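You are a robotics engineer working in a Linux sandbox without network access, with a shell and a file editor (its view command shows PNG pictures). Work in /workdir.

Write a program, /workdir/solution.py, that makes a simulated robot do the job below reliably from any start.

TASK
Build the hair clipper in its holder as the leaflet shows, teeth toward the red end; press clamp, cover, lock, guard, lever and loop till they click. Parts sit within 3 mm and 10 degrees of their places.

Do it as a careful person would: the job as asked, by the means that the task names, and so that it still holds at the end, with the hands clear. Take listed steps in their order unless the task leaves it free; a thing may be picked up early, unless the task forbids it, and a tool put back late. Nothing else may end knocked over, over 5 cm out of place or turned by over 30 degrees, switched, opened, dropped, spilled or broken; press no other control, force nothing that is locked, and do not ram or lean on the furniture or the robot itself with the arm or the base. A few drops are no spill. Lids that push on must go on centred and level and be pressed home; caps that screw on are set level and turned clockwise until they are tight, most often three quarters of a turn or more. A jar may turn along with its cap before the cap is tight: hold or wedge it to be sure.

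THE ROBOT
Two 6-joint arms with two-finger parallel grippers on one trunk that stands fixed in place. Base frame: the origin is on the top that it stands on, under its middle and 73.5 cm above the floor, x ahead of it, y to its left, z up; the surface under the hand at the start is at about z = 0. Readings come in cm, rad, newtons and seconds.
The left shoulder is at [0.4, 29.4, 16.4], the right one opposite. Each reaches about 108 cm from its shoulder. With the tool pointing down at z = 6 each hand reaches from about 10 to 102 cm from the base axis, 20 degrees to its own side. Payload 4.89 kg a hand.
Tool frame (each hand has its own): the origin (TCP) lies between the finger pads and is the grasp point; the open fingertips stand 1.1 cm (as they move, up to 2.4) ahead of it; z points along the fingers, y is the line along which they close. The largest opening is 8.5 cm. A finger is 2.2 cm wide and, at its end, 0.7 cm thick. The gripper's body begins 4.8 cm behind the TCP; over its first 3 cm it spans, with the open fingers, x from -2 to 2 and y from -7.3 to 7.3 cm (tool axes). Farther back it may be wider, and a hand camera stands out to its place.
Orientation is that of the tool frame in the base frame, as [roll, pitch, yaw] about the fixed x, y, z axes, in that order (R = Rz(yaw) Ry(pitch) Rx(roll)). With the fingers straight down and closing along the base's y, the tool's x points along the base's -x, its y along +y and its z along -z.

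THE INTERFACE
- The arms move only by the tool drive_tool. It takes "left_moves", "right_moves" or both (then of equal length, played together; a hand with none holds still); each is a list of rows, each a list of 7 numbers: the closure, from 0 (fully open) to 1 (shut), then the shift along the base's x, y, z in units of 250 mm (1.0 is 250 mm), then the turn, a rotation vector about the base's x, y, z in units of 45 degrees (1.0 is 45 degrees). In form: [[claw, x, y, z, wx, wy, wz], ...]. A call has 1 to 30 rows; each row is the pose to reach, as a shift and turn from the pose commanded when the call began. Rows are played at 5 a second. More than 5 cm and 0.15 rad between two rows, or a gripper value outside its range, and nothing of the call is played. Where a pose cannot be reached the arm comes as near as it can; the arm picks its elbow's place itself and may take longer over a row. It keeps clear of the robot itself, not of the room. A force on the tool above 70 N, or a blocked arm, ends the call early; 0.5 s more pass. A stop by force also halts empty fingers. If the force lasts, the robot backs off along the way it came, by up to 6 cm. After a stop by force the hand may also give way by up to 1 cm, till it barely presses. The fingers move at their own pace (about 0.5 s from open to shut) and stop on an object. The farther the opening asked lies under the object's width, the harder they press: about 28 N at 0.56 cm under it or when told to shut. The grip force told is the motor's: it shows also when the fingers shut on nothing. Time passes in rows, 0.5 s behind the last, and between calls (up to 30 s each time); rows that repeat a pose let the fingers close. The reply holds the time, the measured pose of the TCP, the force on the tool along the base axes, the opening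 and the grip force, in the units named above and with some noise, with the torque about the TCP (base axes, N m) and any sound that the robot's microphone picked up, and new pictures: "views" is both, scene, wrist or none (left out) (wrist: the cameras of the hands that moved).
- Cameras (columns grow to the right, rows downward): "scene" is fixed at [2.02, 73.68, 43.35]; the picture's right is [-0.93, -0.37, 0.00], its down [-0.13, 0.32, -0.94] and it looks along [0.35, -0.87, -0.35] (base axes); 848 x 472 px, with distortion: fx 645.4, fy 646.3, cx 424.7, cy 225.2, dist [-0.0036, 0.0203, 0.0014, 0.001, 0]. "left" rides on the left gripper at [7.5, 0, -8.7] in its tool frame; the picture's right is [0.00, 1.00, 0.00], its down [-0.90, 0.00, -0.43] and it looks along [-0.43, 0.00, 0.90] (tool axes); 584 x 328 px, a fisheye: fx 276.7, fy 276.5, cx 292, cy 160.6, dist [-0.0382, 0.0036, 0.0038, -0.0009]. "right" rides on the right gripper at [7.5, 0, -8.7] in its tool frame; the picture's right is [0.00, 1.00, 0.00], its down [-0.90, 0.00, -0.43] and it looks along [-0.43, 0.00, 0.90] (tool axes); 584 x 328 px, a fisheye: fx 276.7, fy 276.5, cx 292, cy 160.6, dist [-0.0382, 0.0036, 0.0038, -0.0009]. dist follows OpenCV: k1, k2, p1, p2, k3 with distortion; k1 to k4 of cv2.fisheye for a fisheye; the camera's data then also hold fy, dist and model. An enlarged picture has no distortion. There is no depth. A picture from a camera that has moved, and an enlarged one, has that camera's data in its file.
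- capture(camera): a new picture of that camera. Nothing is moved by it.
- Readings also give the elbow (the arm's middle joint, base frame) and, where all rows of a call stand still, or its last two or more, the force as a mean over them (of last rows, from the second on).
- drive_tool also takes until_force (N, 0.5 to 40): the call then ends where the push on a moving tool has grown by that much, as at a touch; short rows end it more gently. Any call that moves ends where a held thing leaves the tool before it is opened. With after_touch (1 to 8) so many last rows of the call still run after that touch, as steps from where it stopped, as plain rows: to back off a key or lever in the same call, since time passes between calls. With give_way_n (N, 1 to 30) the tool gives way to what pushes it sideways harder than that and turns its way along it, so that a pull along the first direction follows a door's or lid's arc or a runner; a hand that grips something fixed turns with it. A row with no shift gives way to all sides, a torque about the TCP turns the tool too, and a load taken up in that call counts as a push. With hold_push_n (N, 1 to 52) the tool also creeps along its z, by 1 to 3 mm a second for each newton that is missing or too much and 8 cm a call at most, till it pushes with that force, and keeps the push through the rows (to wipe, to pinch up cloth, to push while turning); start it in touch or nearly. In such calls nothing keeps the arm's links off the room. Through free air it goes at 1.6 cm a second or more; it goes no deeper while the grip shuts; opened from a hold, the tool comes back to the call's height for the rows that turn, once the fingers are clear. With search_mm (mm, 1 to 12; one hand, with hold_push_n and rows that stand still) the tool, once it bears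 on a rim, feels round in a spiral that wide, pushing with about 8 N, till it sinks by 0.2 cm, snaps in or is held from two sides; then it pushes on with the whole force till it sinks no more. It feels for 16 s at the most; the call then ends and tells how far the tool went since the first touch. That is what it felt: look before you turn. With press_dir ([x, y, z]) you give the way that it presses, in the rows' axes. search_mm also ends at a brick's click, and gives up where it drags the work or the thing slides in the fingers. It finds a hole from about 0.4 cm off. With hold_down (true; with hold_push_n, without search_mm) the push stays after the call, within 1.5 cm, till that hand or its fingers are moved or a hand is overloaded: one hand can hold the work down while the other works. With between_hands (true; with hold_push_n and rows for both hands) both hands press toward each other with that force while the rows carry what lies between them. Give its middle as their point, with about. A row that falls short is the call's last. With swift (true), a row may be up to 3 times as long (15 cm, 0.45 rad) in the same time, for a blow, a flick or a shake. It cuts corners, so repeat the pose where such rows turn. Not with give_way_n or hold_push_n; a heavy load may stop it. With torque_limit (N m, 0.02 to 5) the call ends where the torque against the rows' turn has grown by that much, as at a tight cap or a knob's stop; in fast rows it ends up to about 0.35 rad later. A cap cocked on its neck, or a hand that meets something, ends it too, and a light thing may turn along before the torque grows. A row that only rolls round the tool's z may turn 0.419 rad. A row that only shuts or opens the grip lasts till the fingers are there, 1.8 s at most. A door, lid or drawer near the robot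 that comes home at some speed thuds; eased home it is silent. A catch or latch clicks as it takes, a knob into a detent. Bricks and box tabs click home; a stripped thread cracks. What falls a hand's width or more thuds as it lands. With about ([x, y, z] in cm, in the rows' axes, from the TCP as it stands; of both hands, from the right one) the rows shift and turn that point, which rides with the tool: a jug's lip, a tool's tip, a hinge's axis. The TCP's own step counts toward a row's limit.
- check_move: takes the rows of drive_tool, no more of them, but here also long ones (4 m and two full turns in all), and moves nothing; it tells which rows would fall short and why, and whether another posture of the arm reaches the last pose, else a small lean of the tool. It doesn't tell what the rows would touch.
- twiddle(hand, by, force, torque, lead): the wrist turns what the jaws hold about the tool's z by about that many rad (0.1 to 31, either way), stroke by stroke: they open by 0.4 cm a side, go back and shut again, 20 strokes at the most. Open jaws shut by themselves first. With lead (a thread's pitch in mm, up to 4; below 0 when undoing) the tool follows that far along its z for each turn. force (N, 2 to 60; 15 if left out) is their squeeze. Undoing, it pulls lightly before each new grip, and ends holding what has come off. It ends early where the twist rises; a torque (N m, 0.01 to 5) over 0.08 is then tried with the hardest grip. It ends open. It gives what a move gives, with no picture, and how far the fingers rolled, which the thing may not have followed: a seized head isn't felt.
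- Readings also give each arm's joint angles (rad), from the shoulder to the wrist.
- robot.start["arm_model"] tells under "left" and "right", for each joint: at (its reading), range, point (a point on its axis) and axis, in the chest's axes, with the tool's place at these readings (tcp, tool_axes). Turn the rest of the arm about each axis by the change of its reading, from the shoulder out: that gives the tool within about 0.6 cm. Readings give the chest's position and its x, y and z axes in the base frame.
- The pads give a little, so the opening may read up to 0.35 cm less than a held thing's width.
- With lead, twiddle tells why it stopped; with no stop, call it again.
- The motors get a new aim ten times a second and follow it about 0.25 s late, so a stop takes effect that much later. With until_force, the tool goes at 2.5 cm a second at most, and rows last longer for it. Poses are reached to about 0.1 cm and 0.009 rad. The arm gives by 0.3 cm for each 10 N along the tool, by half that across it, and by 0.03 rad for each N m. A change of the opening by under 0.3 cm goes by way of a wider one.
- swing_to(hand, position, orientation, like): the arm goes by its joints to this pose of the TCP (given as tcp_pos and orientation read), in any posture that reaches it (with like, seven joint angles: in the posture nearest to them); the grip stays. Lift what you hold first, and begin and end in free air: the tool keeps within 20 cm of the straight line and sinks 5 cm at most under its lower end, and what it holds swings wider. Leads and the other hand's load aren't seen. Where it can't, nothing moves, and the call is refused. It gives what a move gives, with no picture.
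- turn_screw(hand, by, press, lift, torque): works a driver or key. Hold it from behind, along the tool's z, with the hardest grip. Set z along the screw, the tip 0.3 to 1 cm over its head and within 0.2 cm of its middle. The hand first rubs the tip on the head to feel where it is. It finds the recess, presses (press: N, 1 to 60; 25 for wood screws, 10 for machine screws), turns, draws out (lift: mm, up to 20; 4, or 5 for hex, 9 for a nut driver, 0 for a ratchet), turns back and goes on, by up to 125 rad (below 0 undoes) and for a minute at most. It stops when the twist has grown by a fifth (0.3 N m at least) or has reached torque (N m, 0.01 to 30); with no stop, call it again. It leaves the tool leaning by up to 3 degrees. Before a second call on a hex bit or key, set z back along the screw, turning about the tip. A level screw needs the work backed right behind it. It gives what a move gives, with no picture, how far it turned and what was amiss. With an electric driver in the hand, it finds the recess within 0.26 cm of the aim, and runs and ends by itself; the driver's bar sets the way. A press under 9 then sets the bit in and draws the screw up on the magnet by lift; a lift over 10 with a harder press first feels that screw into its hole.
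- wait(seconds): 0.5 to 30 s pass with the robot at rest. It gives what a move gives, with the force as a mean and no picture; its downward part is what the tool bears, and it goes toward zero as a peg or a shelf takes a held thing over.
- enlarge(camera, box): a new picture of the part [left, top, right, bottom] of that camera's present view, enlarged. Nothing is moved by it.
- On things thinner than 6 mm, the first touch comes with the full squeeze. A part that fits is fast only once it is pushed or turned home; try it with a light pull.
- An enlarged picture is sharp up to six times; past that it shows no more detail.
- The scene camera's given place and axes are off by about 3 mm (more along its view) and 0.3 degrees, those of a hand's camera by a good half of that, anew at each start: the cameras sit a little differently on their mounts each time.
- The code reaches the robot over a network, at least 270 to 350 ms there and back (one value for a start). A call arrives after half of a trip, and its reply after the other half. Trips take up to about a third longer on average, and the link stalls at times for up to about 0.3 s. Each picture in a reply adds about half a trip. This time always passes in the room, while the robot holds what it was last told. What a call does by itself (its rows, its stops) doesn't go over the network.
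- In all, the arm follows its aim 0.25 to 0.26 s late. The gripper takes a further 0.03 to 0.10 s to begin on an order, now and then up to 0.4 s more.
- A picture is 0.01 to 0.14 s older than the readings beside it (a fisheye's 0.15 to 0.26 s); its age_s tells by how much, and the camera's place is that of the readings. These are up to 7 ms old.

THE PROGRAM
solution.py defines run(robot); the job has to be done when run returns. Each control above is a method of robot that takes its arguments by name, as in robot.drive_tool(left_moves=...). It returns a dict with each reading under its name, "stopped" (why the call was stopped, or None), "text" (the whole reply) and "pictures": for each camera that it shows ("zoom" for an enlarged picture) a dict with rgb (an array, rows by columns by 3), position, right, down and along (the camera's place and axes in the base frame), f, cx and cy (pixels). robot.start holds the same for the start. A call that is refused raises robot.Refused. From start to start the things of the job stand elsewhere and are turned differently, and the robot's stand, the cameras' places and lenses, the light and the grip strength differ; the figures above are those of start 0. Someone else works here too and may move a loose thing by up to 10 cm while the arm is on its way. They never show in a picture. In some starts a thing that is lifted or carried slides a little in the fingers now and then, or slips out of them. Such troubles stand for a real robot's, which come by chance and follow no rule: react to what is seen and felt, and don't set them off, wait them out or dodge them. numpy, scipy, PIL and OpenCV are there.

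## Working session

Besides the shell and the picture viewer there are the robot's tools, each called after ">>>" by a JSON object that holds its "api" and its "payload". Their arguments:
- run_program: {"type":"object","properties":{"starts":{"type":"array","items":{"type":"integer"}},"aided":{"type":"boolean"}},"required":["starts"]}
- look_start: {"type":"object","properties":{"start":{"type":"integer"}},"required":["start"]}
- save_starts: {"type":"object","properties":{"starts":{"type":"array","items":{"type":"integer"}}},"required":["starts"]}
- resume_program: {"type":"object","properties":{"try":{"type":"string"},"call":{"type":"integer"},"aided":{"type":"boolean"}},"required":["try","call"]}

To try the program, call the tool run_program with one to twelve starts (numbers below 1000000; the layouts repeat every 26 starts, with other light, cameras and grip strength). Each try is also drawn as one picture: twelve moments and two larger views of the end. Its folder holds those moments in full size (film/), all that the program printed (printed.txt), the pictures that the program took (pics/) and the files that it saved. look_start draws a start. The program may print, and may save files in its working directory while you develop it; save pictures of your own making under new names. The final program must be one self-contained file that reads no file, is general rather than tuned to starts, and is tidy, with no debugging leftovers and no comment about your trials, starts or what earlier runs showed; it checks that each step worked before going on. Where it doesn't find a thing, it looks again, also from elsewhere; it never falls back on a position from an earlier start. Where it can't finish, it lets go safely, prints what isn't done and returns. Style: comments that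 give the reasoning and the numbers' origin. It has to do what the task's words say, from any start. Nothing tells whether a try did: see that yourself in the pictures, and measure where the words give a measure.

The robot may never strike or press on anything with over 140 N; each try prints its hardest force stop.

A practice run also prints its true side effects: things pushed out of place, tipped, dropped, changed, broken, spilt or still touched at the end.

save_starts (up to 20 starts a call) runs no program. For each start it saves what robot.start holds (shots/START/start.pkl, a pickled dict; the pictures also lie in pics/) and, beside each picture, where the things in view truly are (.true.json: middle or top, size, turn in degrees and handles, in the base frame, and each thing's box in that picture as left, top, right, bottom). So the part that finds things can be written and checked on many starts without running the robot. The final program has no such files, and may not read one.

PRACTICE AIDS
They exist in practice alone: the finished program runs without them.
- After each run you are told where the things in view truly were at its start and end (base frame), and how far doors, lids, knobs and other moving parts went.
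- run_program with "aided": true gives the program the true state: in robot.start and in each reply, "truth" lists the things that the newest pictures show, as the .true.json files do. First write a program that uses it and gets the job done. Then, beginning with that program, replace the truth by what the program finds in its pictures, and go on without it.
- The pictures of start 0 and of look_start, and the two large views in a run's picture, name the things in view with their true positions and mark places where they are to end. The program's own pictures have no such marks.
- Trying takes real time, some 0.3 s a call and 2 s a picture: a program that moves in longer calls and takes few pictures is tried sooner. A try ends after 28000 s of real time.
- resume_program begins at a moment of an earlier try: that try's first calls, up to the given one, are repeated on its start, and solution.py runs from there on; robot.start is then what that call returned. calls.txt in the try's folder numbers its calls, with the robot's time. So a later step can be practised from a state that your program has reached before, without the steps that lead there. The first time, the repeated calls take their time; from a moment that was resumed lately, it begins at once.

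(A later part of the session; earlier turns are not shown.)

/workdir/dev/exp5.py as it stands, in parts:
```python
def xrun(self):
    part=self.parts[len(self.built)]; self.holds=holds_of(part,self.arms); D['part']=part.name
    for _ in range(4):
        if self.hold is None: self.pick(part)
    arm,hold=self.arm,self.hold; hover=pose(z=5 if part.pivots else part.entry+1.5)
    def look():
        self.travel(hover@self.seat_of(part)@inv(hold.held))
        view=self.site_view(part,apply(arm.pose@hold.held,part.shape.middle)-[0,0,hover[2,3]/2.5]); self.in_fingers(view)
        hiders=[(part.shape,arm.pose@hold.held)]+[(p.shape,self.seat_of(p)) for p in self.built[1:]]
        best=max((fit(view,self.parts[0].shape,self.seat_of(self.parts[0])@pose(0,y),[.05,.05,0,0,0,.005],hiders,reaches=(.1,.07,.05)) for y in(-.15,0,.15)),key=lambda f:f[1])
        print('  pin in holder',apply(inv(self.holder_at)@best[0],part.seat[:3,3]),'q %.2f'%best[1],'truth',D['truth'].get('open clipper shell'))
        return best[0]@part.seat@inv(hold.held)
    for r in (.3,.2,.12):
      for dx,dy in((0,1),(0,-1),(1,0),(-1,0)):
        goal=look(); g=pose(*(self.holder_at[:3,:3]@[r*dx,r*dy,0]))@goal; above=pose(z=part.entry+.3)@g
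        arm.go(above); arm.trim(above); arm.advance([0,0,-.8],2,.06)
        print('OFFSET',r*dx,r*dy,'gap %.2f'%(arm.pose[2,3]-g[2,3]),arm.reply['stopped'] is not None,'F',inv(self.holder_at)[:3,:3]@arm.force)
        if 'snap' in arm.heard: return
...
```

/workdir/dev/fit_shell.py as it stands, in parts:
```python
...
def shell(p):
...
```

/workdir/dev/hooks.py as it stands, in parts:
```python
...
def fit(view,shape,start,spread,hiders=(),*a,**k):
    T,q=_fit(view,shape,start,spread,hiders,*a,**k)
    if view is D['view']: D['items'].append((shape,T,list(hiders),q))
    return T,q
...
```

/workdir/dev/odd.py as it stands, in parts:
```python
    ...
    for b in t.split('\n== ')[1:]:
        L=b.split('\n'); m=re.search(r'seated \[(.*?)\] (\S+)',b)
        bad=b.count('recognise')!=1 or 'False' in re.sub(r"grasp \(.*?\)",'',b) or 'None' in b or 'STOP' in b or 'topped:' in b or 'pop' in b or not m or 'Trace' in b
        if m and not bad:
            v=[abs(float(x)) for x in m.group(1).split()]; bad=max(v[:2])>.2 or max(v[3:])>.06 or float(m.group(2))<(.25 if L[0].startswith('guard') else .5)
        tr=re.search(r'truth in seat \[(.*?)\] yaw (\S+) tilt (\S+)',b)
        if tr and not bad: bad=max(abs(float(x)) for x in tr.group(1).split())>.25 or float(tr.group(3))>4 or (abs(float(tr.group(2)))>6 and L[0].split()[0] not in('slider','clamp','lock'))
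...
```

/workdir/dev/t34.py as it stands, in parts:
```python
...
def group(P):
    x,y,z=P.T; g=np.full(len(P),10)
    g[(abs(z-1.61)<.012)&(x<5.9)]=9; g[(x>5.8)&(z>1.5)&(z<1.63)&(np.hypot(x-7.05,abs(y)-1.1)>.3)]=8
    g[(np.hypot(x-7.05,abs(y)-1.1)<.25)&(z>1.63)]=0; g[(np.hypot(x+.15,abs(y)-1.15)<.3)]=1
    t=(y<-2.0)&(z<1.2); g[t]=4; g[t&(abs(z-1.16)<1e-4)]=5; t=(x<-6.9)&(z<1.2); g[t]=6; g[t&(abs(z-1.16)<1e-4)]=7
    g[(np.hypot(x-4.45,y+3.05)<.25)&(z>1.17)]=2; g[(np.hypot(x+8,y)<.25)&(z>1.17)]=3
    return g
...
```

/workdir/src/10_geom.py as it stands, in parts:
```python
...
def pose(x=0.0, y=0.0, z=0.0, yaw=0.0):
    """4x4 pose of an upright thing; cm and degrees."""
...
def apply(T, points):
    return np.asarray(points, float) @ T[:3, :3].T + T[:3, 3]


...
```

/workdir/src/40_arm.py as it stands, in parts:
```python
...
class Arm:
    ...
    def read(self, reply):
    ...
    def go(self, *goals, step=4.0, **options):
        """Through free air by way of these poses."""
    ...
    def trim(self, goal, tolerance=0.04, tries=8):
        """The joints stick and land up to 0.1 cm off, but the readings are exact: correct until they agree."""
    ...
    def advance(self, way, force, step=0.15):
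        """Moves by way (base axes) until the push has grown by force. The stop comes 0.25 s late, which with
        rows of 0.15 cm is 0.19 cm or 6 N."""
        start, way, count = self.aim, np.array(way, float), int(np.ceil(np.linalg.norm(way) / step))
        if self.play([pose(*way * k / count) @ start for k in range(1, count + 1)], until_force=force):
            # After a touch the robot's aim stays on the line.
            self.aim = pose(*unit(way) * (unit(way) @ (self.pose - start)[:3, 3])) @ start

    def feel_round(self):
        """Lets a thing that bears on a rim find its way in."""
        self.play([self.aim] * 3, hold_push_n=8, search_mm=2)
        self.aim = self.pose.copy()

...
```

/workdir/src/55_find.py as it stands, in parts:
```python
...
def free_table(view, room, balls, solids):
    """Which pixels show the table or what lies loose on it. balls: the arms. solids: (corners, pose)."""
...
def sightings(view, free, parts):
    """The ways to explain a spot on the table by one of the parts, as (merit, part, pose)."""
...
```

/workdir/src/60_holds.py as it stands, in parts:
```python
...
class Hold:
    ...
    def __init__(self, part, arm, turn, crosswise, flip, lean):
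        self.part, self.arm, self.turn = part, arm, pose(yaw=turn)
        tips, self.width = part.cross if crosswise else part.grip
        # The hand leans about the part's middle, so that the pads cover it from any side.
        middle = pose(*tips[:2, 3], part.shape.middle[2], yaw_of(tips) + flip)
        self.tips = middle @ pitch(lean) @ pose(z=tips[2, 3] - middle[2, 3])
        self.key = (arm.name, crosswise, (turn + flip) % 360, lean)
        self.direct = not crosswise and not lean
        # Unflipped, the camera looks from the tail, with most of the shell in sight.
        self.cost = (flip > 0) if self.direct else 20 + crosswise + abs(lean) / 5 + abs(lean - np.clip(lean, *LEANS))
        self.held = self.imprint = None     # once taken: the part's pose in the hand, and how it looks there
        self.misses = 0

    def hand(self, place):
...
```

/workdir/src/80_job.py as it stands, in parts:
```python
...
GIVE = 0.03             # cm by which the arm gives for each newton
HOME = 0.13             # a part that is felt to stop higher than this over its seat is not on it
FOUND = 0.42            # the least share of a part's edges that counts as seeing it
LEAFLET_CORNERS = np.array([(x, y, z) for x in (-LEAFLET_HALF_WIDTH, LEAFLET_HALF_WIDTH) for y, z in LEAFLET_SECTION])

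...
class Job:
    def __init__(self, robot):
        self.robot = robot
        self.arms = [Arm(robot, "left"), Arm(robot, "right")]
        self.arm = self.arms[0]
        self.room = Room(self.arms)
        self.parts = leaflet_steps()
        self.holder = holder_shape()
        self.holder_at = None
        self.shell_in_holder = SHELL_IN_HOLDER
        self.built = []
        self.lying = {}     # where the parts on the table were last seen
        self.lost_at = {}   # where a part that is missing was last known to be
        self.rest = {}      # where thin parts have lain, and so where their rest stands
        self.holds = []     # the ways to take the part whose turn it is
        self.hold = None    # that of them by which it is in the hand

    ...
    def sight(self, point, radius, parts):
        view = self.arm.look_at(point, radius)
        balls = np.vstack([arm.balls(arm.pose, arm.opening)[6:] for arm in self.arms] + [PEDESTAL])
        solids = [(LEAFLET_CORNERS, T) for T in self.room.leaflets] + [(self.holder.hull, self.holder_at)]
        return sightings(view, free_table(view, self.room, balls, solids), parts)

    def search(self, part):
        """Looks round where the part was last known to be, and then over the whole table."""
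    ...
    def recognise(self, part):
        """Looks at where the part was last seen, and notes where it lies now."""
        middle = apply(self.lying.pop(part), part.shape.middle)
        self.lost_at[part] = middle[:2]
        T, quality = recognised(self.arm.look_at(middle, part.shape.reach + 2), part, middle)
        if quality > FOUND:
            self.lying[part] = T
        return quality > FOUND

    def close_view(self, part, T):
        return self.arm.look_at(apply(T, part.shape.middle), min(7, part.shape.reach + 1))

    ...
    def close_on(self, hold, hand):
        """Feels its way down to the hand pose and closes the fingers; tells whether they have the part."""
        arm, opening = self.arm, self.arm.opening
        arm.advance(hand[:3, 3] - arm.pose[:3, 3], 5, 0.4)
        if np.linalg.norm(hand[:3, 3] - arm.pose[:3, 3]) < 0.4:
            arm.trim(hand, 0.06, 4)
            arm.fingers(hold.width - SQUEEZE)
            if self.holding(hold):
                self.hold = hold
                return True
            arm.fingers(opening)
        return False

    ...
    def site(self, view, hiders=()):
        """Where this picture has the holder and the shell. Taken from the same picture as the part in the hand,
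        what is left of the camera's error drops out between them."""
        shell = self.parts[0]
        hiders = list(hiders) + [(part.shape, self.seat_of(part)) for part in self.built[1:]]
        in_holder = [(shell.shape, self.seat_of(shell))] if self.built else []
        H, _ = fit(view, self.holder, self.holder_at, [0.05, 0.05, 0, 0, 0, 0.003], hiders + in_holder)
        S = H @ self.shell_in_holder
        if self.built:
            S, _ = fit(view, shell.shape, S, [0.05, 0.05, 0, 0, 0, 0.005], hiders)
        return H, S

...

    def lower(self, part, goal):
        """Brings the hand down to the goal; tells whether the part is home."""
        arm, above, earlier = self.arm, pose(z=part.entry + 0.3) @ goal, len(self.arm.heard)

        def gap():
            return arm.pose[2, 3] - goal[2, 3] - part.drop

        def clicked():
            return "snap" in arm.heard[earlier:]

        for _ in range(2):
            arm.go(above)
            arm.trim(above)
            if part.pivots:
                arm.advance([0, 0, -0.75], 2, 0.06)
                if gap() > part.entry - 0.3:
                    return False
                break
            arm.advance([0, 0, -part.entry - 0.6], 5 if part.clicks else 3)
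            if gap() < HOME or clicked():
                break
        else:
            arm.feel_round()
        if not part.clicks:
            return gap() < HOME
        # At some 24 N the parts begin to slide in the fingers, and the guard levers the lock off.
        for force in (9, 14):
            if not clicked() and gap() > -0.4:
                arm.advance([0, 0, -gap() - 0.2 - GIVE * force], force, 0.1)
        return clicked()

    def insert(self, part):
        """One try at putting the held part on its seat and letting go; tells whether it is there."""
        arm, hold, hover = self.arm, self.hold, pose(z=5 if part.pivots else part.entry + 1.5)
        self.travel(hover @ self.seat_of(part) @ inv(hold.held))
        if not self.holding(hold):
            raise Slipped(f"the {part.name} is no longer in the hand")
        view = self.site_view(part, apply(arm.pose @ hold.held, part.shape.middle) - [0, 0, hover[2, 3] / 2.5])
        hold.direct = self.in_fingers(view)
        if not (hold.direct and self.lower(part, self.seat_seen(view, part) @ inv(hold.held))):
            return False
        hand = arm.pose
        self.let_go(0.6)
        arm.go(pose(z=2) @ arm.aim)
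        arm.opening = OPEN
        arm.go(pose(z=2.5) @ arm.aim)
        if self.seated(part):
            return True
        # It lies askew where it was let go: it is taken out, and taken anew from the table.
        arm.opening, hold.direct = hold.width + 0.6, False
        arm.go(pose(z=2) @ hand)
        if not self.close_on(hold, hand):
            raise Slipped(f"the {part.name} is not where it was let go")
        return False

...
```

```bash
cd /workdir && python3 - <<'E'
import re
p='src/80_job.py'; s=open(p).read()
old=s[s.index("    def lower(self, part, goal):"):s.index("    def insert(self, part):")]
new='''    def lower(self, part, goal):
        """Brings the hand down to the goal; tells whether the part is home."""
        arm = self.arm

        def gap():
            return arm.pose[2, 3] - goal[2, 3] - part.drop

        def clicked():
            return arm.heard.count("snap") > self.hold.snaps_before

        def entered(x, y):
            above = pose(x, y, part.entry + 0.3) @ goal
            arm.go(above)
            arm.trim(above)
            if part.on_tab:
                arm.advance([0, 0, -0.75], 2, 0.06)
                return gap() < part.entry - 0.3 or clicked()
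            arm.advance([0, 0, -part.entry - 0.6], 5 if part.clicks else 3)
            return gap() < HOME or clicked()

        # Feeling round takes 8 N, too much for a tab: there the hole is sought by light touches.
        if not any(entered(x, y) for x, y in (0.12 * AROUND if part.on_tab else np.zeros((2, 2)))):
            if part.on_tab:
                return False
            arm.feel_round()
        if not part.clicks:
            return gap() < HOME
        # At some 24 N the parts begin to slide in the fingers, and the guard levers the lock off.
        for force in (9, 14):
            if not clicked() and gap() > -0.4:
                arm.advance([0, 0, -gap() - 0.2 - GIVE * force], force, 0.1)
        if not clicked():
            # Where the push has tipped the clipper, the catch may take as it comes level again.
            arm.go(pose(z=max(0.3, gap() + 0.3)) @ goal, step=0.15)
            if clicked():
                arm.go(goal, step=0.15)
        return clicked()

'''
s=s.replace(old,new)
s=s.replace("part.pivots","part.on_tab")
s=s.replace('''            S, _ = fit(view, shell.shape, S, [0.05, 0.05, 0, 0, 0, 0.005], hiders)
''','''            # Its parallel edges invite a fit that is off by a wall, so one from further off has to be clearly better.
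            fits = [fit(view, shell.shape, S @ pose(x, y), [0.05, 0.05, 0, 0, 0, 0.005], hiders) for x, y in 0.15 * AROUND]
            S, _ = max(fits[:1] + [(T, share - 0.05) for T, share in fits[1:] if share > FOUND], key=lambda f: f[1])
''')
s=s.replace('''LEAFLET_CORNERS = np''','''AROUND = np.array([(0, 0), (1, 0), (-1, 0), (0, 1), (0, -1)])
LEAFLET_CORNERS = np''')
s=s.replace('''        self.rest = {}      #''','''        self.missed = []    # (part, point): where a close look did not find it
        self.rest = {}      #''')
s=s.replace('''        return sightings(view, free_table(view, self.room, balls, solids), parts)
''','''        found = sightings(view, free_table(view, self.room, balls, solids), parts)
        for missed, point in self.missed:
            found = [(merit * (0.7 if part is missed and np.linalg.norm(apply(T, part.shape.middle) - point) < 3 else 1),
                      part, T) for merit, part, T in found]
        return found
''')
s=s.replace('''        if quality > FOUND:
            self.lying[part] = T
        return quality > FOUND
''','''        if quality > FOUND:
            self.lying[part] = T
        else:
            self.missed.append((part, middle))
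        return quality > FOUND
''')
s=s.replace('''                self.hold = hold
                return True
''','''                self.hold, hold.snaps_before = hold, arm.heard.count("snap")
                return True
''')
open(p,'w').write(s)
p='src/60_holds.py'; s=open(p).read()
s=s.replace("        self.misses = 0\n","        self.misses = self.snaps_before = 0\n")
open(p,'w').write(s)
p='dev/odd.py'; s=open(p).read()
s=s.replace(r"""m=re.search(r'seated \[(.*?)\] (\S+)',b)""",r"""m=re.search(r'seated True \[(.*?)\] shell',b)""")
s=s.replace("""        if m and not bad:
            v=[abs(float(x)) for x in m.group(1).split()]; bad=max(v[:2])>.2 or max(v[3:])>.06 or float(m.group(2))<(.25 if L[0].startswith('guard') else .5)
""","")
open(p,'w').write(s)
E
sed -i 's/part.pivots/part.on_tab/' dev/exp5.py; grep -n pivots src/*.py; ./mk hooks; python3 dev/odd.py '023_start*' 10 | head -60
```

```text
##### 023_start17 [('-54.25', '[]')]
 == shell t 145 call 37
    rec True q [.77 .33 .26] at [42.3, 32.4, 1.7] err [. -.] -0 est 0
    grasp ('left', False, 0, 0) w 5.73 False False
    rec False q [.19 .19 .18] truth [45.4, 37.1, 1.7] yaw -105.0
    search at [45.4, 37.1, 1.7] err [-. .1] 0 est 0
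    rec True q [.72 .24 .24] at [45.4, 37.1, 1.7] err [-. .] 0 est 0
    grasp ('left', False, 180, 0) w 4.57
    inf True [-. . -. -. . -.] q0 .85 max .85 w 4.57
    lower True off [-.02 .04 .01] F [-.8 .6 .9] w 4.57
    seated True [.8 .21 .6 .74 .32 .27] shell [-1.286 .056 .002]
    truth in seat [-.04 -.06 -.04] yaw -0 [3.0, 6.5]
 == slider t 210 call 65
    rec True q [.72 .72 .71] at [23.2, 45.2, .9] err [-. -.] -0 est 0
    grasp ('left', False, 180, -15) w 1.2
    moved aside [24. 28.9 3.] lean 15
    rec True q [.82 .82 .82] at [23.1, 30.0, .9] err [. -.] 0 est 0
    grasp ('right', False, 0, 0) w 1.21
    inf True [-.01 -. -. -. -. -.] q0 .75 max .75 w 1.21
    lower True off [.01 -.08 .01] F [.6 -.4 1.2] w 1.21
    seated True [.69 .73 .5 .48 .6 .61] shell [-1.249 .007 .004]
    truth in seat [-. -.01 .02] yaw -89 [3.4, 5.2]
 == motor t 329 call 128
    rec False q [.29 .27 .23] truth [19.5, 13.2, .9] yaw -175.0
    search at [19.5, 13.2, .9] err [25.3 -31.5] -151 est 0
    rec False q [.29 .27 .24] truth [19.5, 13.2, .9] yaw -175.0
    search at [19.5, 13.2, .9] err [. .1] -1 est 0
    rec True q [.63 .4 .34] at [19.5, 13.2, .9] err [-. .] 0 est 0
    grasp ('right', False, 0, 0) w 2.29
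    inf True [-.01 . . . -. -.] q0 .87 max .87 w 2.29
    lower True off [.05 .01 .09] F [.5 .3 .5] w 2.29
    seated True [.71 .36 .62 .65 .56 .57] shell [-1.263 .051 .001]
    truth in seat [.01 -.05 .03] yaw -0 [3.4, 5.2]
 == guard t 834 call 373
    rec True q [.45 .45 .43] at [26.0, -9.8, .9] err [. .1] -180 est 0
    grasp ('left', False, 0, 0) w 6.53 False False
    rec True q [.72 .62 .61] at [26.0, -9.8, .9] err [-. -.] -0 est 0
    grasp ('left', False, 180, 0) w 5.25
    inf True [-. . -. . . -.] q0 .83 max .83 w 5.25
    lower True off [.05 .02 -.11] F [-.5 -.1 -.3] w 5.25
    seated True [] shell [-1.301 .058 -.023]
    truth in seat [-. .07 -.08] yaw 0 [5.3, 7.0]
 == lever t 898 call 401
    rec True q [.72 .7 .47] at [17.4, 25.5, .6] err [-. .] 1 est 0
    grasp ('right', False, 0, 0) w 3.99
    inf True [. -.01 . -. -. .] q0 .73 max .74 w 3.99
    [954 422] went: [-.46, .14, -1.07] SANK [.1, .4, 3.2] 3.99
    lower False off [-.25 -.36 -.06] F [-2.4 -1.3 12.3] w 3.99
    inf True [.02 -. -. . -. .] q0 .71 max .72 w 3.99
    [990 435] went: [-.2, .01, -.61] [-2.5, -2.2, 9.2] 3.99
    ...
    rec False q [.38 .35 .35] truth [25.0, .6, 1.8] yaw -90.0
    truth in seat [3.38 -6.78 -2.88] yaw 1 [1.2, 2.3]
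    Stopped: it would not go in. Not built in: lever, loop
##### 023_start18 [('-49.5', '[]')]
 == guard t 578 call 280
    rec True q [.73 .62 .42] at [25.5, -28.6, .9] err [-. -.] -0 est 0
    grasp ('left', False, 0, 0) w 5.3
    inf True [-. -. . . . -.] q0 .84 max .84 w 5.3
    [613 299] went: [-.02, -.05, -.61] heard: pop, snap SANK [-.6, -.3, .6] 5.3
```

```bash
cd /workdir && dev/lg 023_start18 guard 200 | head -30
```

```text
== guard t 578 call 280 cpu 78
 recognise True q [0.73 0.62 0.42] at [25.5, -28.6, 0.9] err [-0. -0.] -0 tilt 0 est 0
 grasp ('left', False, 0, 0) w 5.3 [ 0.016 0.002 -0.006 0.002 -0. -0.004] 257
 in fingers True [-0. -0. 0. 0. 0. -0.] q0 0.84 max 0.84 w 5.3
 [607 296] TOUCH [1.2, 0.8, 0.2] 5.3
 [610 298] TOUCH [0.6, -0.2, 0.0] 5.3
 [613 299] went: [-0.02, -0.05, -0.61] heard: pop, snap SANK [-0.6, -0.3, 0.6] 5.3
 lower True off [ 0.12 0.04 -0.12] F [-1.13 0.49 4.79] w 5.3
 seated True [] shell [-1.275 0.013 0.003]
 truth in seat [ 0.05 0.06 -0.07] yaw -0 tilt 0 [5.3, 7.0]
 [625 305] TOUCH [-0.1, 0.1, 0.1] 0.0
 [631 307] heard: snap TOUCH [1.2, -0.1, 0.2] 0.0
 [637 309] TOUCH [0.2, 0.4, 2.0] 0.0
== lever t 637 call 309 cpu 80
 recognise True q [0.82 0.82 0.51] at [43.1, 3.5, 0.6] err [0. 0.] 0 tilt 0 est 0
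 grasp ('left', False, 0, 0) w 5.22 False False
 recognise False q [0.08 0.06 0.05] truth [43.2, 12.8, 0.6] yaw -77.0 tilt 0
 search at [43.2, 12.8, 0.6] err [-0. 0.] -0 tilt 0 est 0
 recognise True q [0.82 0.82 0.49] at [43.2, 12.8, 0.6] err [0. 0.1] -0 tilt 0 est 0
 grasp ('right', False, 0, 0) w 4.02 [-0.001 0.009 0.027 -0.004 0.002 -0.009] 176
 in fingers True [-0. -0. 0. -0. -0. 0.] q0 0.92 max 0.92 w 4.02
 [693 336] heard: snap TOUCH [-0.3, 0.2, 0.3] 4.02
 lower True off [0.01 0.01 0.06] F [-0.3 0.2 0.3] w 4.02
 seated True [] shell [-1.265 0.009 0.004]
 truth in seat [-0.02 -0.09 0.13] yaw -0 tilt 0 [4.2, 5.3]
== loop t 697 call 340 cpu 83
 recognise True q [0.69 0.69 0.69] at [17.4, 42.0, 0.5] err [-0.1 0. ] -1 tilt 0 est 0
 truth in seat [-21.38 -17.55 -4.09] yaw -151 tilt 0 [0.0, 0.9]
Stopped: row 4 steps farther than a row can; nothing moved. Not built in: loop
```

>>> {"api": "run_program", "payload": {"starts": [22,23,24,25,17,18,5,6], "aided": true}}

```text
start 22: the program ran to its end; ended at 933 s after 450 calls; force stops 0; side effects: none; picture: runs/025_start22/film.png
truly, at the start (base frame, cm): open clipper shell middle [42.2, 44.1, 1.7], turned -104.0 degrees; switch slider middle [15.9, 15.0, 0.9], turned 53.0 degrees; circuit board middle [28.1, -9.8, 2.0], turned -120.0 degrees; battery pack middle [11.5, 24.7, 1.0], turned -178.0 degrees; drive block middle [28.5, 25.7, 0.5], turned 71.0 degrees; gold comb plate middle [25.3, -14.7, 1.5], turned -120.0 degrees; steel comb plate middle [21.9, -20.6, 1.6], turned -120.0 degrees; motor clamp middle [33.5, 12.2, 0.8], turned -104.0 degrees; clipper cover middle [35.2, -5.7, 1.0], turned -89.0 degrees; plate lock middle [10.1, -8.8, 0.5], turned 167.0 degrees; grey guard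 comb middle [7.7, 6.8, 0.9], turned -95.0 degrees; taper lever middle [19.4, 28.9, 0.6], turned -13.0 degrees; hanging loop middle [24.4, 45.3, 0.5], turned -47.0 degrees; clipper leaflet middle [50.7, 3.8, 13.3], turned -87.0 degrees; practice head leaflet middle [51.4, 77.5, 13.3], turned -90.0 degrees; pink claw clip middle [24.0, 72.0, 1.5], turned -82.0 degrees
truly, at the end (base frame, cm): open clipper shell middle [24.3, 11.8, 4.7], turned -90.0 degrees; switch slider middle [25.0, 11.1, 4.3], turned 90.0 degrees; circuit board middle [25.0, 11.1, 5.0], turned -90.0 degrees; battery pack middle [25.1, 15.4, 4.4], turned -91.0 degrees; clipper motor middle [25.0, 7.8, 4.3], turned -91.0 degrees; drive block middle [25.0, 4.4, 5.0], turned -90.0 degrees; gold comb plate middle [25.0, 3.7, 5.6], turned -90.0 degrees; steel comb plate middle [25.0, 3.6, 5.9], turned -90.0 degrees; motor clamp middle [25.0, 8.0, 4.8], turned -90.0 degrees; clipper cover middle [25.0, 12.3, 5.6], turned -90.0 degrees; plate lock middle [25.0, 4.7, 6.6], turned -90.0 degrees; grey guard comb middle [25.0, 2.1, 6.2], turned -90.0 degrees; taper lever middle [21.9, 8.7, 4.8], turned -91.0 degrees; hanging loop middle [25.0, 20.7, 4.7], turned -90.0 degrees
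14 all

start 23: the program ran to its end; ended at 592 s after 248 calls; force stops 0; side effects: none; picture: runs/025_start23/film.png
truly, at the start (base frame, cm): open clipper shell middle [24.6, 18.9, 1.7], turned 44.0 degrees; switch slider middle [19.8, -4.1, 0.9], turned -51.0 degrees; circuit board middle [34.0, -22.3, 2.0], turned -90.0 degrees; battery pack middle [58.2, 23.3, 1.0], turned 142.0 degrees; drive block middle [20.9, -13.5, 0.5], turned -99.0 degrees; gold comb plate middle [34.0, -28.0, 1.5], turned -90.0 degrees; steel comb plate middle [34.0, -34.8, 1.6], turned -90.0 degrees; motor clamp middle [14.0, -8.0, 0.8], turned 156.0 degrees; clipper cover middle [43.2, -22.1, 1.0], turned 127.0 degrees; plate lock middle [58.5, -31.1, 0.5], turned -53.0 degrees; grey guard comb middle [23.5, -26.6, 0.9], turned -53.0 degrees; taper lever middle [16.1, 3.2, 0.6], turned 103.0 degrees; hanging loop middle [46.4, 26.6, 0.5], turned -54.0 degrees; clipper leaflet middle [60.9, -4.5, 13.3], turned -90.0 degrees; ribbed rest middle [34.0, -29.0, 0.7], turned -90.0 degrees; practice head leaflet middle [61.4, 62.5, 13.3], turned -90.0 degrees
truly, at the end (base frame, cm): open clipper shell middle [34.3, -3.2, 4.7], turned -91.0 degrees; switch slider middle [35.0, -3.9, 4.3], turned -1.0 degrees; circuit board middle [35.0, -3.9, 5.0], turned -91.0 degrees; battery pack middle [43.8, 11.4, 1.0], turned 80.0 degrees; clipper motor middle [35.1, -7.1, 4.3], turned -88.0 degrees; drive block middle [20.9, -13.5, 0.5], turned -99.0 degrees; gold comb plate middle [34.0, -28.0, 1.5], turned -90.0 degrees; steel comb plate middle [34.0, -34.8, 1.6], turned -90.0 degrees; motor clamp middle [14.0, -8.0, 0.8], turned 156.0 degrees; clipper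 cover middle [43.2, -22.1, 1.0], turned 127.0 degrees; plate lock middle [58.5, -31.1, 0.5], turned -53.0 degrees; grey guard comb middle [23.5, -26.6, 0.9], turned -53.0 degrees; taper lever middle [16.1, 3.2, 0.6], turned 103.0 degrees; hanging loop middle [46.4, 26.6, 0.5], turned -54.0 degrees
4 rd, lever, loop
      [592 248] hardest press of base, trunk or arm so far: 78 N stops so far: 1 [1.3, -0.3, -0.5] 7.83

start 24: the program ran to its end; ended at 1104 s after 569 calls; force stops 0; side effects: none; picture: runs/025_start24/film.png
truly, at the start (base frame, cm): open clipper shell middle [30.4, 48.3, 1.7], turned 173.0 degrees; switch slider middle [38.6, 7.2, 0.9], turned -101.0 degrees; circuit board middle [32.4, -12.4, 2.0], turned -80.0 degrees; battery pack middle [13.5, 30.1, 1.0], turned -24.0 degrees; clipper motor middle [22.2, -1.0, 0.9], turned 66.0 degrees; drive block middle [10.6, 15.6, 0.5], turned 143.0 degrees; gold comb plate middle [33.4, -18.0, 1.5], turned -80.0 degrees; steel comb plate middle [34.6, -24.7, 1.6], turned -80.0 degrees; motor clamp middle [19.3, 26.7, 0.8], turned -18.0 degrees; clipper cover middle [21.2, -16.4, 1.0], turned -179.0 degrees; plate lock middle [20.8, -28.7, 0.5], turned 6.0 degrees; grey guard comb middle [42.9, -22.2, 0.9], turned -149.0 degrees; taper lever middle [20.8, 14.0, 0.6], turned 38.0 degrees; hanging loop middle [24.3, 25.5, 0.5], turned 49.0 degrees; clipper leaflet middle [54.1, 10.2, 13.3], turned -92.0 degrees; practice head leaflet middle [56.4, 72.5, 13.3], turned -90.0 degrees
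truly, at the end (base frame, cm): open clipper shell middle [29.3, 6.7, 4.7], turned -90.0 degrees; circuit board middle [30.0, 6.0, 5.0], turned -89.0 degrees; battery pack middle [30.0, 10.3, 4.4], turned -89.0 degrees; clipper motor middle [30.0, 2.8, 4.3], turned -90.0 degrees; drive block middle [30.0, -0.7, 5.0], turned -90.0 degrees; gold comb plate middle [30.0, -1.3, 5.6], turned -90.0 degrees; steel comb plate middle [30.0, -1.5, 5.9], turned -90.0 degrees; motor clamp middle [30.0, 3.0, 4.8], turned 90.0 degrees; clipper cover middle [30.0, 7.3, 5.6], turned -90.0 degrees; plate lock middle [30.0, -0.3, 6.6], turned 90.0 degrees; grey guard comb middle [30.0, -3.0, 6.2], turned -90.0 degrees; taper lever middle [26.8, 3.7, 4.8], turned -90.0 degrees; hanging loop middle [30.0, 15.6, 4.7], turned -90.0 degrees
14 all

start 25: the program ran to its end; ended at 988 s after 454 calls; force stops 0; side effects: none; picture: runs/025_start25/film.png
truly, at the start (base frame, cm): open clipper shell middle [23.8, 15.3, 1.7], turned 57.0 degrees; switch slider middle [3.1, 16.9, 0.9], turned -104.0 degrees; circuit board middle [31.8, -16.8, 2.0], turned -123.0 degrees; battery pack middle [18.9, 39.2, 1.0], turned -103.0 degrees; clipper motor middle [20.6, -0.9, 0.9], turned -86.0 degrees; drive block middle [52.2, -28.1, 0.5], turned 141.0 degrees; gold comb plate middle [28.7, -21.6, 1.5], turned -123.0 degrees; steel comb plate middle [25.0, -27.2, 1.6], turned -123.0 degrees; motor clamp middle [9.9, -3.2, 0.8], turned -167.0 degrees; clipper cover middle [40.1, -6.9, 1.0], turned 81.0 degrees; plate lock middle [15.8, 0.3, 0.5], turned 173.0 degrees; grey guard comb middle [16.5, -37.1, 0.9], turned 16.0 degrees; taper lever middle [40.3, 4.3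, 0.6], turned 12.0 degrees; hanging loop middle [3.5, 9.6, 0.5], turned 80.0 degrees; clipper leaflet middle [56.6, -0.8, 13.3], turned -90.0 degrees; practice head leaflet middle [56.4, 67.5, 13.3], turned -90.0 degrees
truly, at the end (base frame, cm): open clipper shell middle [29.3, 1.8, 4.7], turned -90.0 degrees; switch slider middle [30.0, 1.2, 4.3], turned 180.0 degrees; circuit board middle [30.0, 1.1, 5.0], turned -90.0 degrees; battery pack middle [30.0, 5.4, 4.4], turned -90.0 degrees; clipper motor middle [29.9, -2.1, 4.3], turned -90.0 degrees; drive block middle [30.0, -5.6, 5.0], turned -90.0 degrees; gold comb plate middle [30.0, -6.2, 5.6], turned -90.0 degrees; steel comb plate middle [30.0, -6.3, 5.9], turned -90.0 degrees; motor clamp middle [30.0, -1.9, 4.8], turned -90.0 degrees; clipper cover middle [30.0, 2.4, 5.6], turned -90.0 degrees; plate lock middle [30.0, -5.2, 6.6], turned -90.0 degrees; grey guard comb middle [30.0, -7.9, 6.2], turned -90.0 degrees; taper lever middle [26.8, -1.2, 4.8], turned -90.0 degrees; hanging loop middle [30.0, 10.7, 4.7], turned -90.0 degrees
14 all

start 17: the program ran to its end; ended at 1000 s after 536 calls; force stops 0; side effects: none; picture: runs/025_start17/film.png
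truly, at the start (base frame, cm): open clipper shell middle [42.3, 32.4, 1.7], turned -109.0 degrees; switch slider middle [23.2, 45.2, 0.9], turned 177.0 degrees; circuit board middle [34.0, -12.3, 2.0], turned -90.0 degrees; battery pack middle [21.3, 2.2, 1.0], turned -79.0 degrees; clipper motor middle [19.5, 13.2, 0.9], turned -175.0 degrees; drive block middle [11.0, -7.6, 0.5], turned 125.0 degrees; gold comb plate middle [34.0, -18.0, 1.5], turned -90.0 degrees; steel comb plate middle [34.0, -24.8, 1.6], turned -90.0 degrees; motor clamp middle [14.9, 9.3, 0.8], turned 23.0 degrees; clipper cover middle [43.8, -16.1, 1.0], turned 123.0 degrees; plate lock middle [45.6, -3.7, 0.5], turned 47.0 degrees; grey guard comb middle [26.0, -9.8, 0.9], turned 74.0 degrees; taper lever middle [17.4, 25.5, 0.6], turned 48.0 degrees; hanging loop middle [28.5, 31.9, 0.5], turned 143.0 degrees; clipper leaflet middle [61.1, 6.4, 13.3], turned -89.0 degrees; ribbed rest middle [34.0, -19.0, 0.7], turned -90.0 degrees
truly, at the end (base frame, cm): open clipper shell middle [34.3, 6.7, 4.7], turned -89.0 degrees; switch slider middle [35.0, 6.0, 4.3], turned -89.0 degrees; circuit board middle [35.0, 6.0, 5.0], turned -89.0 degrees; battery pack middle [34.9, 10.3, 4.4], turned -90.0 degrees; clipper motor middle [35.0, 2.7, 4.3], turned -89.0 degrees; drive block middle [35.1, -0.7, 5.0], turned -90.0 degrees; gold comb plate middle [35.0, -1.3, 5.6], turned -89.0 degrees; steel comb plate middle [35.0, -1.5, 5.9], turned -90.0 degrees; motor clamp middle [35.0, 3.0, 4.8], turned 91.0 degrees; clipper cover middle [35.0, 7.3, 5.6], turned -89.0 degrees; plate lock middle [35.0, -0.3, 6.6], turned 91.0 degrees; grey guard comb middle [35.1, -3.0, 6.2], turned -90.0 degrees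; taper lever middle [31.9, 3.6, 4.8], turned -91.0 degrees; hanging loop middle [34.9, 15.6, 4.7], turned -90.0 degrees
14 all

start 18: the program ran to its end; ended at 851 s after 399 calls; force stops 1, the hardest at 70 N; side effects: clip loop is still touched; picture: runs/025_start18/film.png
truly, at the start (base frame, cm): open clipper shell middle [35.6, 35.1, 1.7], turned -116.0 degrees; switch slider middle [42.2, 50.6, 0.9], turned 132.0 degrees; circuit board middle [40.2, -6.2, 2.0], turned -100.0 degrees; battery pack middle [36.9, 53.8, 1.0], turned -99.0 degrees; clipper motor middle [17.3, 18.0, 0.9], turned -150.0 degrees; drive block middle [15.2, 7.5, 0.5], turned -149.0 degrees; gold comb plate middle [39.1, -11.8, 1.5], turned -100.0 degrees; steel comb plate middle [37.9, -18.5, 1.6], turned -100.0 degrees; motor clamp middle [23.6, 5.7, 0.8], turned -164.0 degrees; clipper cover middle [25.6, -7.7, 1.0], turned -69.0 degrees; plate lock middle [26.6, -20.7, 0.5], turned 70.0 degrees; grey guard comb middle [25.5, -28.6, 0.9], turned -97.0 degrees; taper lever middle [43.1, 3.5, 0.6], turned -62.0 degrees; hanging loop middle [17.4, 42.0, 0.5], turned 119.0 degrees; clipper leaflet middle [56.6, 2.4, 13.3], turned -91.0 degrees; ribbed rest middle [39.0, -12.8, 0.7], turned -100.0 degrees
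truly, at the end (base frame, cm): open clipper shell middle [34.3, 11.8, 4.7], turned -90.0 degrees; circuit board middle [35.0, 11.1, 5.0], turned -91.0 degrees; battery pack middle [35.1, 15.5, 4.4], turned -91.0 degrees; clipper motor middle [34.9, 7.8, 4.3], turned -91.0 degrees; drive block middle [34.9, 4.4, 5.0], turned -90.0 degrees; gold comb plate middle [35.0, 3.8, 5.6], turned -91.0 degrees; steel comb plate middle [34.9, 3.7, 5.9], turned -91.0 degrees; motor clamp middle [35.0, 8.0, 4.8], turned -91.0 degrees; clipper cover middle [35.0, 12.3, 5.6], turned -90.0 degrees; plate lock middle [34.9, 4.7, 6.6], turned 89.0 degrees; grey guard comb middle [34.9, 2.1, 6.2], turned -91.0 degrees; taper lever middle [31.8, 8.8, 4.8], turned -91.0 degrees; hanging loop middle [20.8, 30.7, 4.3], turned 129.0 degrees; pink claw clip middle [34.0, 72.0, 1.5], turned -82.0 degrees; clipper leaflet middle [56.6, 2.4, 13.3], turned -91.0 degrees
13  0.5, 0.0] 3.02
  STOPPED at [21.6 31.3  6.4] goals [[20.8, 30.7, 4.6]] the left hand did not get where it should: None

start 5: the program ran to its end; ended at 976 s after 411 calls; force stops 0; side effects: none; picture: runs/025_start5/film.png
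truly, at the start (base frame, cm): open clipper shell middle [35.5, 36.5, 1.7], turned 64.0 degrees; switch slider middle [36.8, 15.0, 0.9], turned -79.0 degrees; circuit board middle [41.1, 0.3, 2.0], turned -85.0 degrees; battery pack middle [8.4, 13.6, 1.0], turned -174.0 degrees; clipper motor middle [35.6, 20.4, 0.9], turned 22.0 degrees; drive block middle [6.8, -6.4, 0.5], turned -60.0 degrees; gold comb plate middle [41.6, -5.4, 1.5], turned -85.0 degrees; steel comb plate middle [42.1, -12.2, 1.6], turned -85.0 degrees; motor clamp middle [42.8, 15.9, 0.8], turned 36.0 degrees; clipper cover middle [40.3, -27.2, 1.0], turned 172.0 degrees; plate lock middle [19.4, -0.5, 0.5], turned 134.0 degrees; grey guard comb middle [20.3, -35.6, 0.9], turned -117.0 degrees; taper lever middle [15.4, 14.4, 0.6], turned -62.0 degrees; hanging loop middle [22.1, 29.1, 0.5], turned -161.0 degrees; clipper leaflet middle [55.9, 5.5, 13.3], turned -90.0 degrees; ribbed rest middle [41.6, -6.4, 0.7], turned -85.0 degrees
truly, at the end (base frame, cm): open clipper shell middle [29.3, 6.7, 4.7], turned -90.0 degrees; circuit board middle [30.0, 6.0, 5.0], turned -91.0 degrees; battery pack middle [30.0, 10.3, 4.4], turned -91.0 degrees; clipper motor middle [30.0, 2.8, 4.3], turned -90.0 degrees; drive block middle [30.1, -0.7, 5.1], turned -90.0 degrees; gold comb plate middle [30.1, -1.4, 5.6], turned -89.0 degrees; steel comb plate middle [35.0, -18.0, 2.3], turned -128.0 degrees; motor clamp middle [30.0, 2.9, 4.8], turned -90.0 degrees; clipper cover middle [30.0, 7.2, 5.6], turned -90.0 degrees; plate lock middle [19.4, -0.5, 0.5], turned 134.0 degrees; grey guard comb middle [20.3, -35.6, 0.9], turned -117.0 degrees; taper lever middle [15.4, 14.4, 0.6], turned -62.0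 degrees; hanging loop middle [22.1, 29.1, 0.5], turned -161.0 degrees
9 9 -3.59] yaw -38 tilt 90 [0.0, 4.6]
Stopped: no hand can get at it. Not built in: steel plate, lock, guard, lever, loop

start 6: the program ran to its end; ended at 859 s after 387 calls; force stops 0; side effects: none; picture: runs/025_start6/film.png
truly, at the start (base frame, cm): open clipper shell middle [42.4, 36.3, 1.7], turned 94.0 degrees; switch slider middle [43.2, -9.1, 0.9], turned -29.0 degrees; circuit board middle [28.8, -21.4, 2.0], turned -84.0 degrees; battery pack middle [43.8, 4.9, 1.0], turned -169.0 degrees; clipper motor middle [35.0, 35.1, 0.9], turned -101.0 degrees; drive block middle [11.3, -3.4, 0.5], turned -2.0 degrees; gold comb plate middle [29.4, -27.1, 1.5], turned -84.0 degrees; steel comb plate middle [30.2, -33.8, 1.6], turned -84.0 degrees; motor clamp middle [21.2, -4.8, 0.8], turned 88.0 degrees; clipper cover middle [46.0, -35.7, 1.0], turned -166.0 degrees; plate lock middle [36.4, -16.6, 0.5], turned -20.0 degrees; grey guard comb middle [18.6, -32.2, 0.9], turned -66.0 degrees; taper lever middle [21.9, 33.8, 0.6], turned -171.0 degrees; hanging loop middle [24.9, 8.0, 0.5], turned -12.0 degrees; clipper leaflet middle [59.2, 0.7, 13.3], turned -90.0 degrees; ribbed rest middle [29.5, -28.1, 0.7], turned -84.0 degrees
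truly, at the end (base frame, cm): open clipper shell middle [34.2, 1.7, 4.7], turned -90.0 degrees; circuit board middle [35.0, 1.0, 5.0], turned -90.0 degrees; battery pack middle [34.9, 5.4, 4.4], turned -90.0 degrees; clipper motor middle [34.9, -2.2, 4.3], turned -91.0 degrees; drive block middle [34.9, -5.7, 5.0], turned -90.0 degrees; gold comb plate middle [35.0, -6.3, 5.6], turned -90.0 degrees; steel comb plate middle [34.9, -6.4, 5.9], turned -89.0 degrees; motor clamp middle [34.9, -2.0, 4.8], turned 89.0 degrees; clipper cover middle [34.9, 2.3, 5.6], turned -90.0 degrees; plate lock middle [34.9, -5.3, 6.6], turned 90.0 degrees; grey guard comb middle [34.9, -8.0, 6.2], turned -89.0 degrees; taper lever middle [31.8, -1.3, 4.8], turned -90.0 degrees; hanging loop middle [35.0, 10.7, 4.7], turned -90.0 degrees
14 all
```

```bash
cd /workdir; dev/lg 025_start23 battery 200 | head -70
```

```text
== battery t 340 call 155 cpu 76
 recognise True q [0.78 0.78 0.73] at [58.2, 23.3, 1.0] err [0. 0.] -0 tilt 0 est 0
 grasp ('left', False, 180, 0) w 2.63 [ 0.043 -0.026 0.05 0.002 -0. -0.002] 121
 [358 165] the held thing left the tool [-0.7, 0.4, -0.2] 1.75
 STOPPED at [56.5 22.7 12.1] goals [[58.0, 23.5, 12.0], [40.0, 12.0, 12.0], [35.1, 0.1, 12.0], [35.1, 0.1, 9.3]] a part slipped out of the left hand
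 search at [56.5, 21.1, 1.3] err [-0.2 0.2] -179 tilt 90 est 90
 recognise True q [0.75 0.75 0.74] at [56.5, 21.1, 1.3] err [-0. 0.1] 0 tilt 90 est 90
 grasp ('left', True, 0, 60) w 4.79 [-0.098 -0.001 0.028 -0.002 -0.003 -0.002] 95
 [406 184] the left forearm leant on something, up to 9 N TOUCH [0.5, -0.3, 0.3] 4.79
 moved aside [42.7 17.7 2. ] lean 60
 recognise True q [0.79 0.79 0.74] at [43.9, 18.1, 1.0] err [0. 0.] -0 tilt 0 est 0
 grasp ('left', False, 0, 0) w 2.58 [-0.012 -0.034 0. -0.001 -0.002 -0.005] 99
 [440 200] the held thing left the tool [0.4, -0.4, 0.2] 1.85
 STOPPED at [38.2 6.5 12. ] goals [[43.8, 18.4, 12.0], [35.0, 0.1, 12.0], [35.0, 0.1, 9.2]] a part slipped out of the left hand
 search at [38.1, 9.9, 1.3] err [0.1 0. ] -180 tilt 90 est 90
 recognise True q [0.68 0.68 0.55] at [38.1, 9.9, 1.3] err [-0. 0.] 0 tilt 90 est 90
 [524 225] TOUCH [0.6, 0.6, 0.6] 6.03
 grasp ('right', True, 0, 135) w 4.79 [-0.02 -0.004 0.024 -0.005 -0. -0.004] 84
 [533 230] the right forearm leant on something, up to 33 N hardest press of base, trunk or arm so far: 31 N [-0.1, 0.2, 0.2] 4.79
 [536 231] the right forearm leant on something, up to 81 N hardest press of base, trunk or arm so far: 78 N stops so far: 1 the arm was blocked (forearm on something outside) [-0.5, 0.0, -0.3] 4.79
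 [537 232] the right forearm leant on something, up to 47 N hardest press of base, trunk or arm so far: 78 N stops so far: 1 [-0.9, 0.6, 0.0] 5.96
 moved aside [42.4 15.7 4.3] lean 61
 [543 233] the right forearm leant on something, up to 47 N hardest press of base, trunk or arm so far: 78 N stops so far: 1 [0.4, 0.2, 0.5] 5.56
 recognise False q [0.3 0.3 0.3] truth [47.7, 15.8, 1.0] yaw 80.0 tilt 180
 [549 235] hardest press of base, trunk or arm so far: 78 N stops so far: 1 [0.3, 0.0, -0.9] 8.49
 search at [47.7, 15.8, 1.0] err [-0. -0.1] 0 tilt 180 est 180
 [557 237] right hand out of reach, approached as far as the arm can: row 29 (row 29: the arm would meet the robot's body; short by 0.8 cm and 0.087 rad) hardest press of base, trunk or arm so far: 78
 [558 238] hardest press of base, trunk or arm so far: 78 N stops so far: 1 [0.7, 0.0, 0.1] 7.85
 STOPPED at [37.7 18. 7.8] goals [[38.0, 15.0, 34.0], [37.9, 17.4, 10.7], [37.9, 17.4, 6.9]] the right hand did not get where it should: None
 [565 239] hardest press of base, trunk or arm so far: 78 N stops so far: 1 [0.3, 0.2, -0.4] 7.85
 [567 240] hardest press of base, trunk or arm so far: 78 N stops so far: 1 [-1.0, -0.3, 0.0] 7.85
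 recognise True q [0.65 0.63 0.62] at [47.7, 15.8, 1.0] err [ 0.2 -0.1] -0 tilt 180 est 180
 [573 242] hardest press of base, trunk or arm so far: 78 N stops so far: 1 [0.0, -0.2, 0.0] 6.04
 grasp ('right', True, 0, 150) w 6.04 False False
 [580 245] hardest press of base, trunk or arm so far: 78 N stops so far: 1 [0.8, -0.3, -0.5] 6.04
 [585 246] hardest press of base, trunk or arm so far: 78 N stops so far: 1 [0.7, 0.3, -0.2] 7.83
 recognise True q [0.47 0.43 0.41] at [43.8, 11.4, 1.0] err [9.3 4. ] 6 tilt 180 est 90
 truth in seat [-11.03 8.78 -3.33] yaw 170 tilt 180 [0.0, 1.9]
Stopped: no hand can get at it. Not built in: battery, clamp, cover, block, gold plate, steel plate, lock, guard, lever, loop
 [592 248] hardest press of base, trunk or arm so far: 78 N stops so far: 1 [1.3, -0.3, -0.5] 7.83
```

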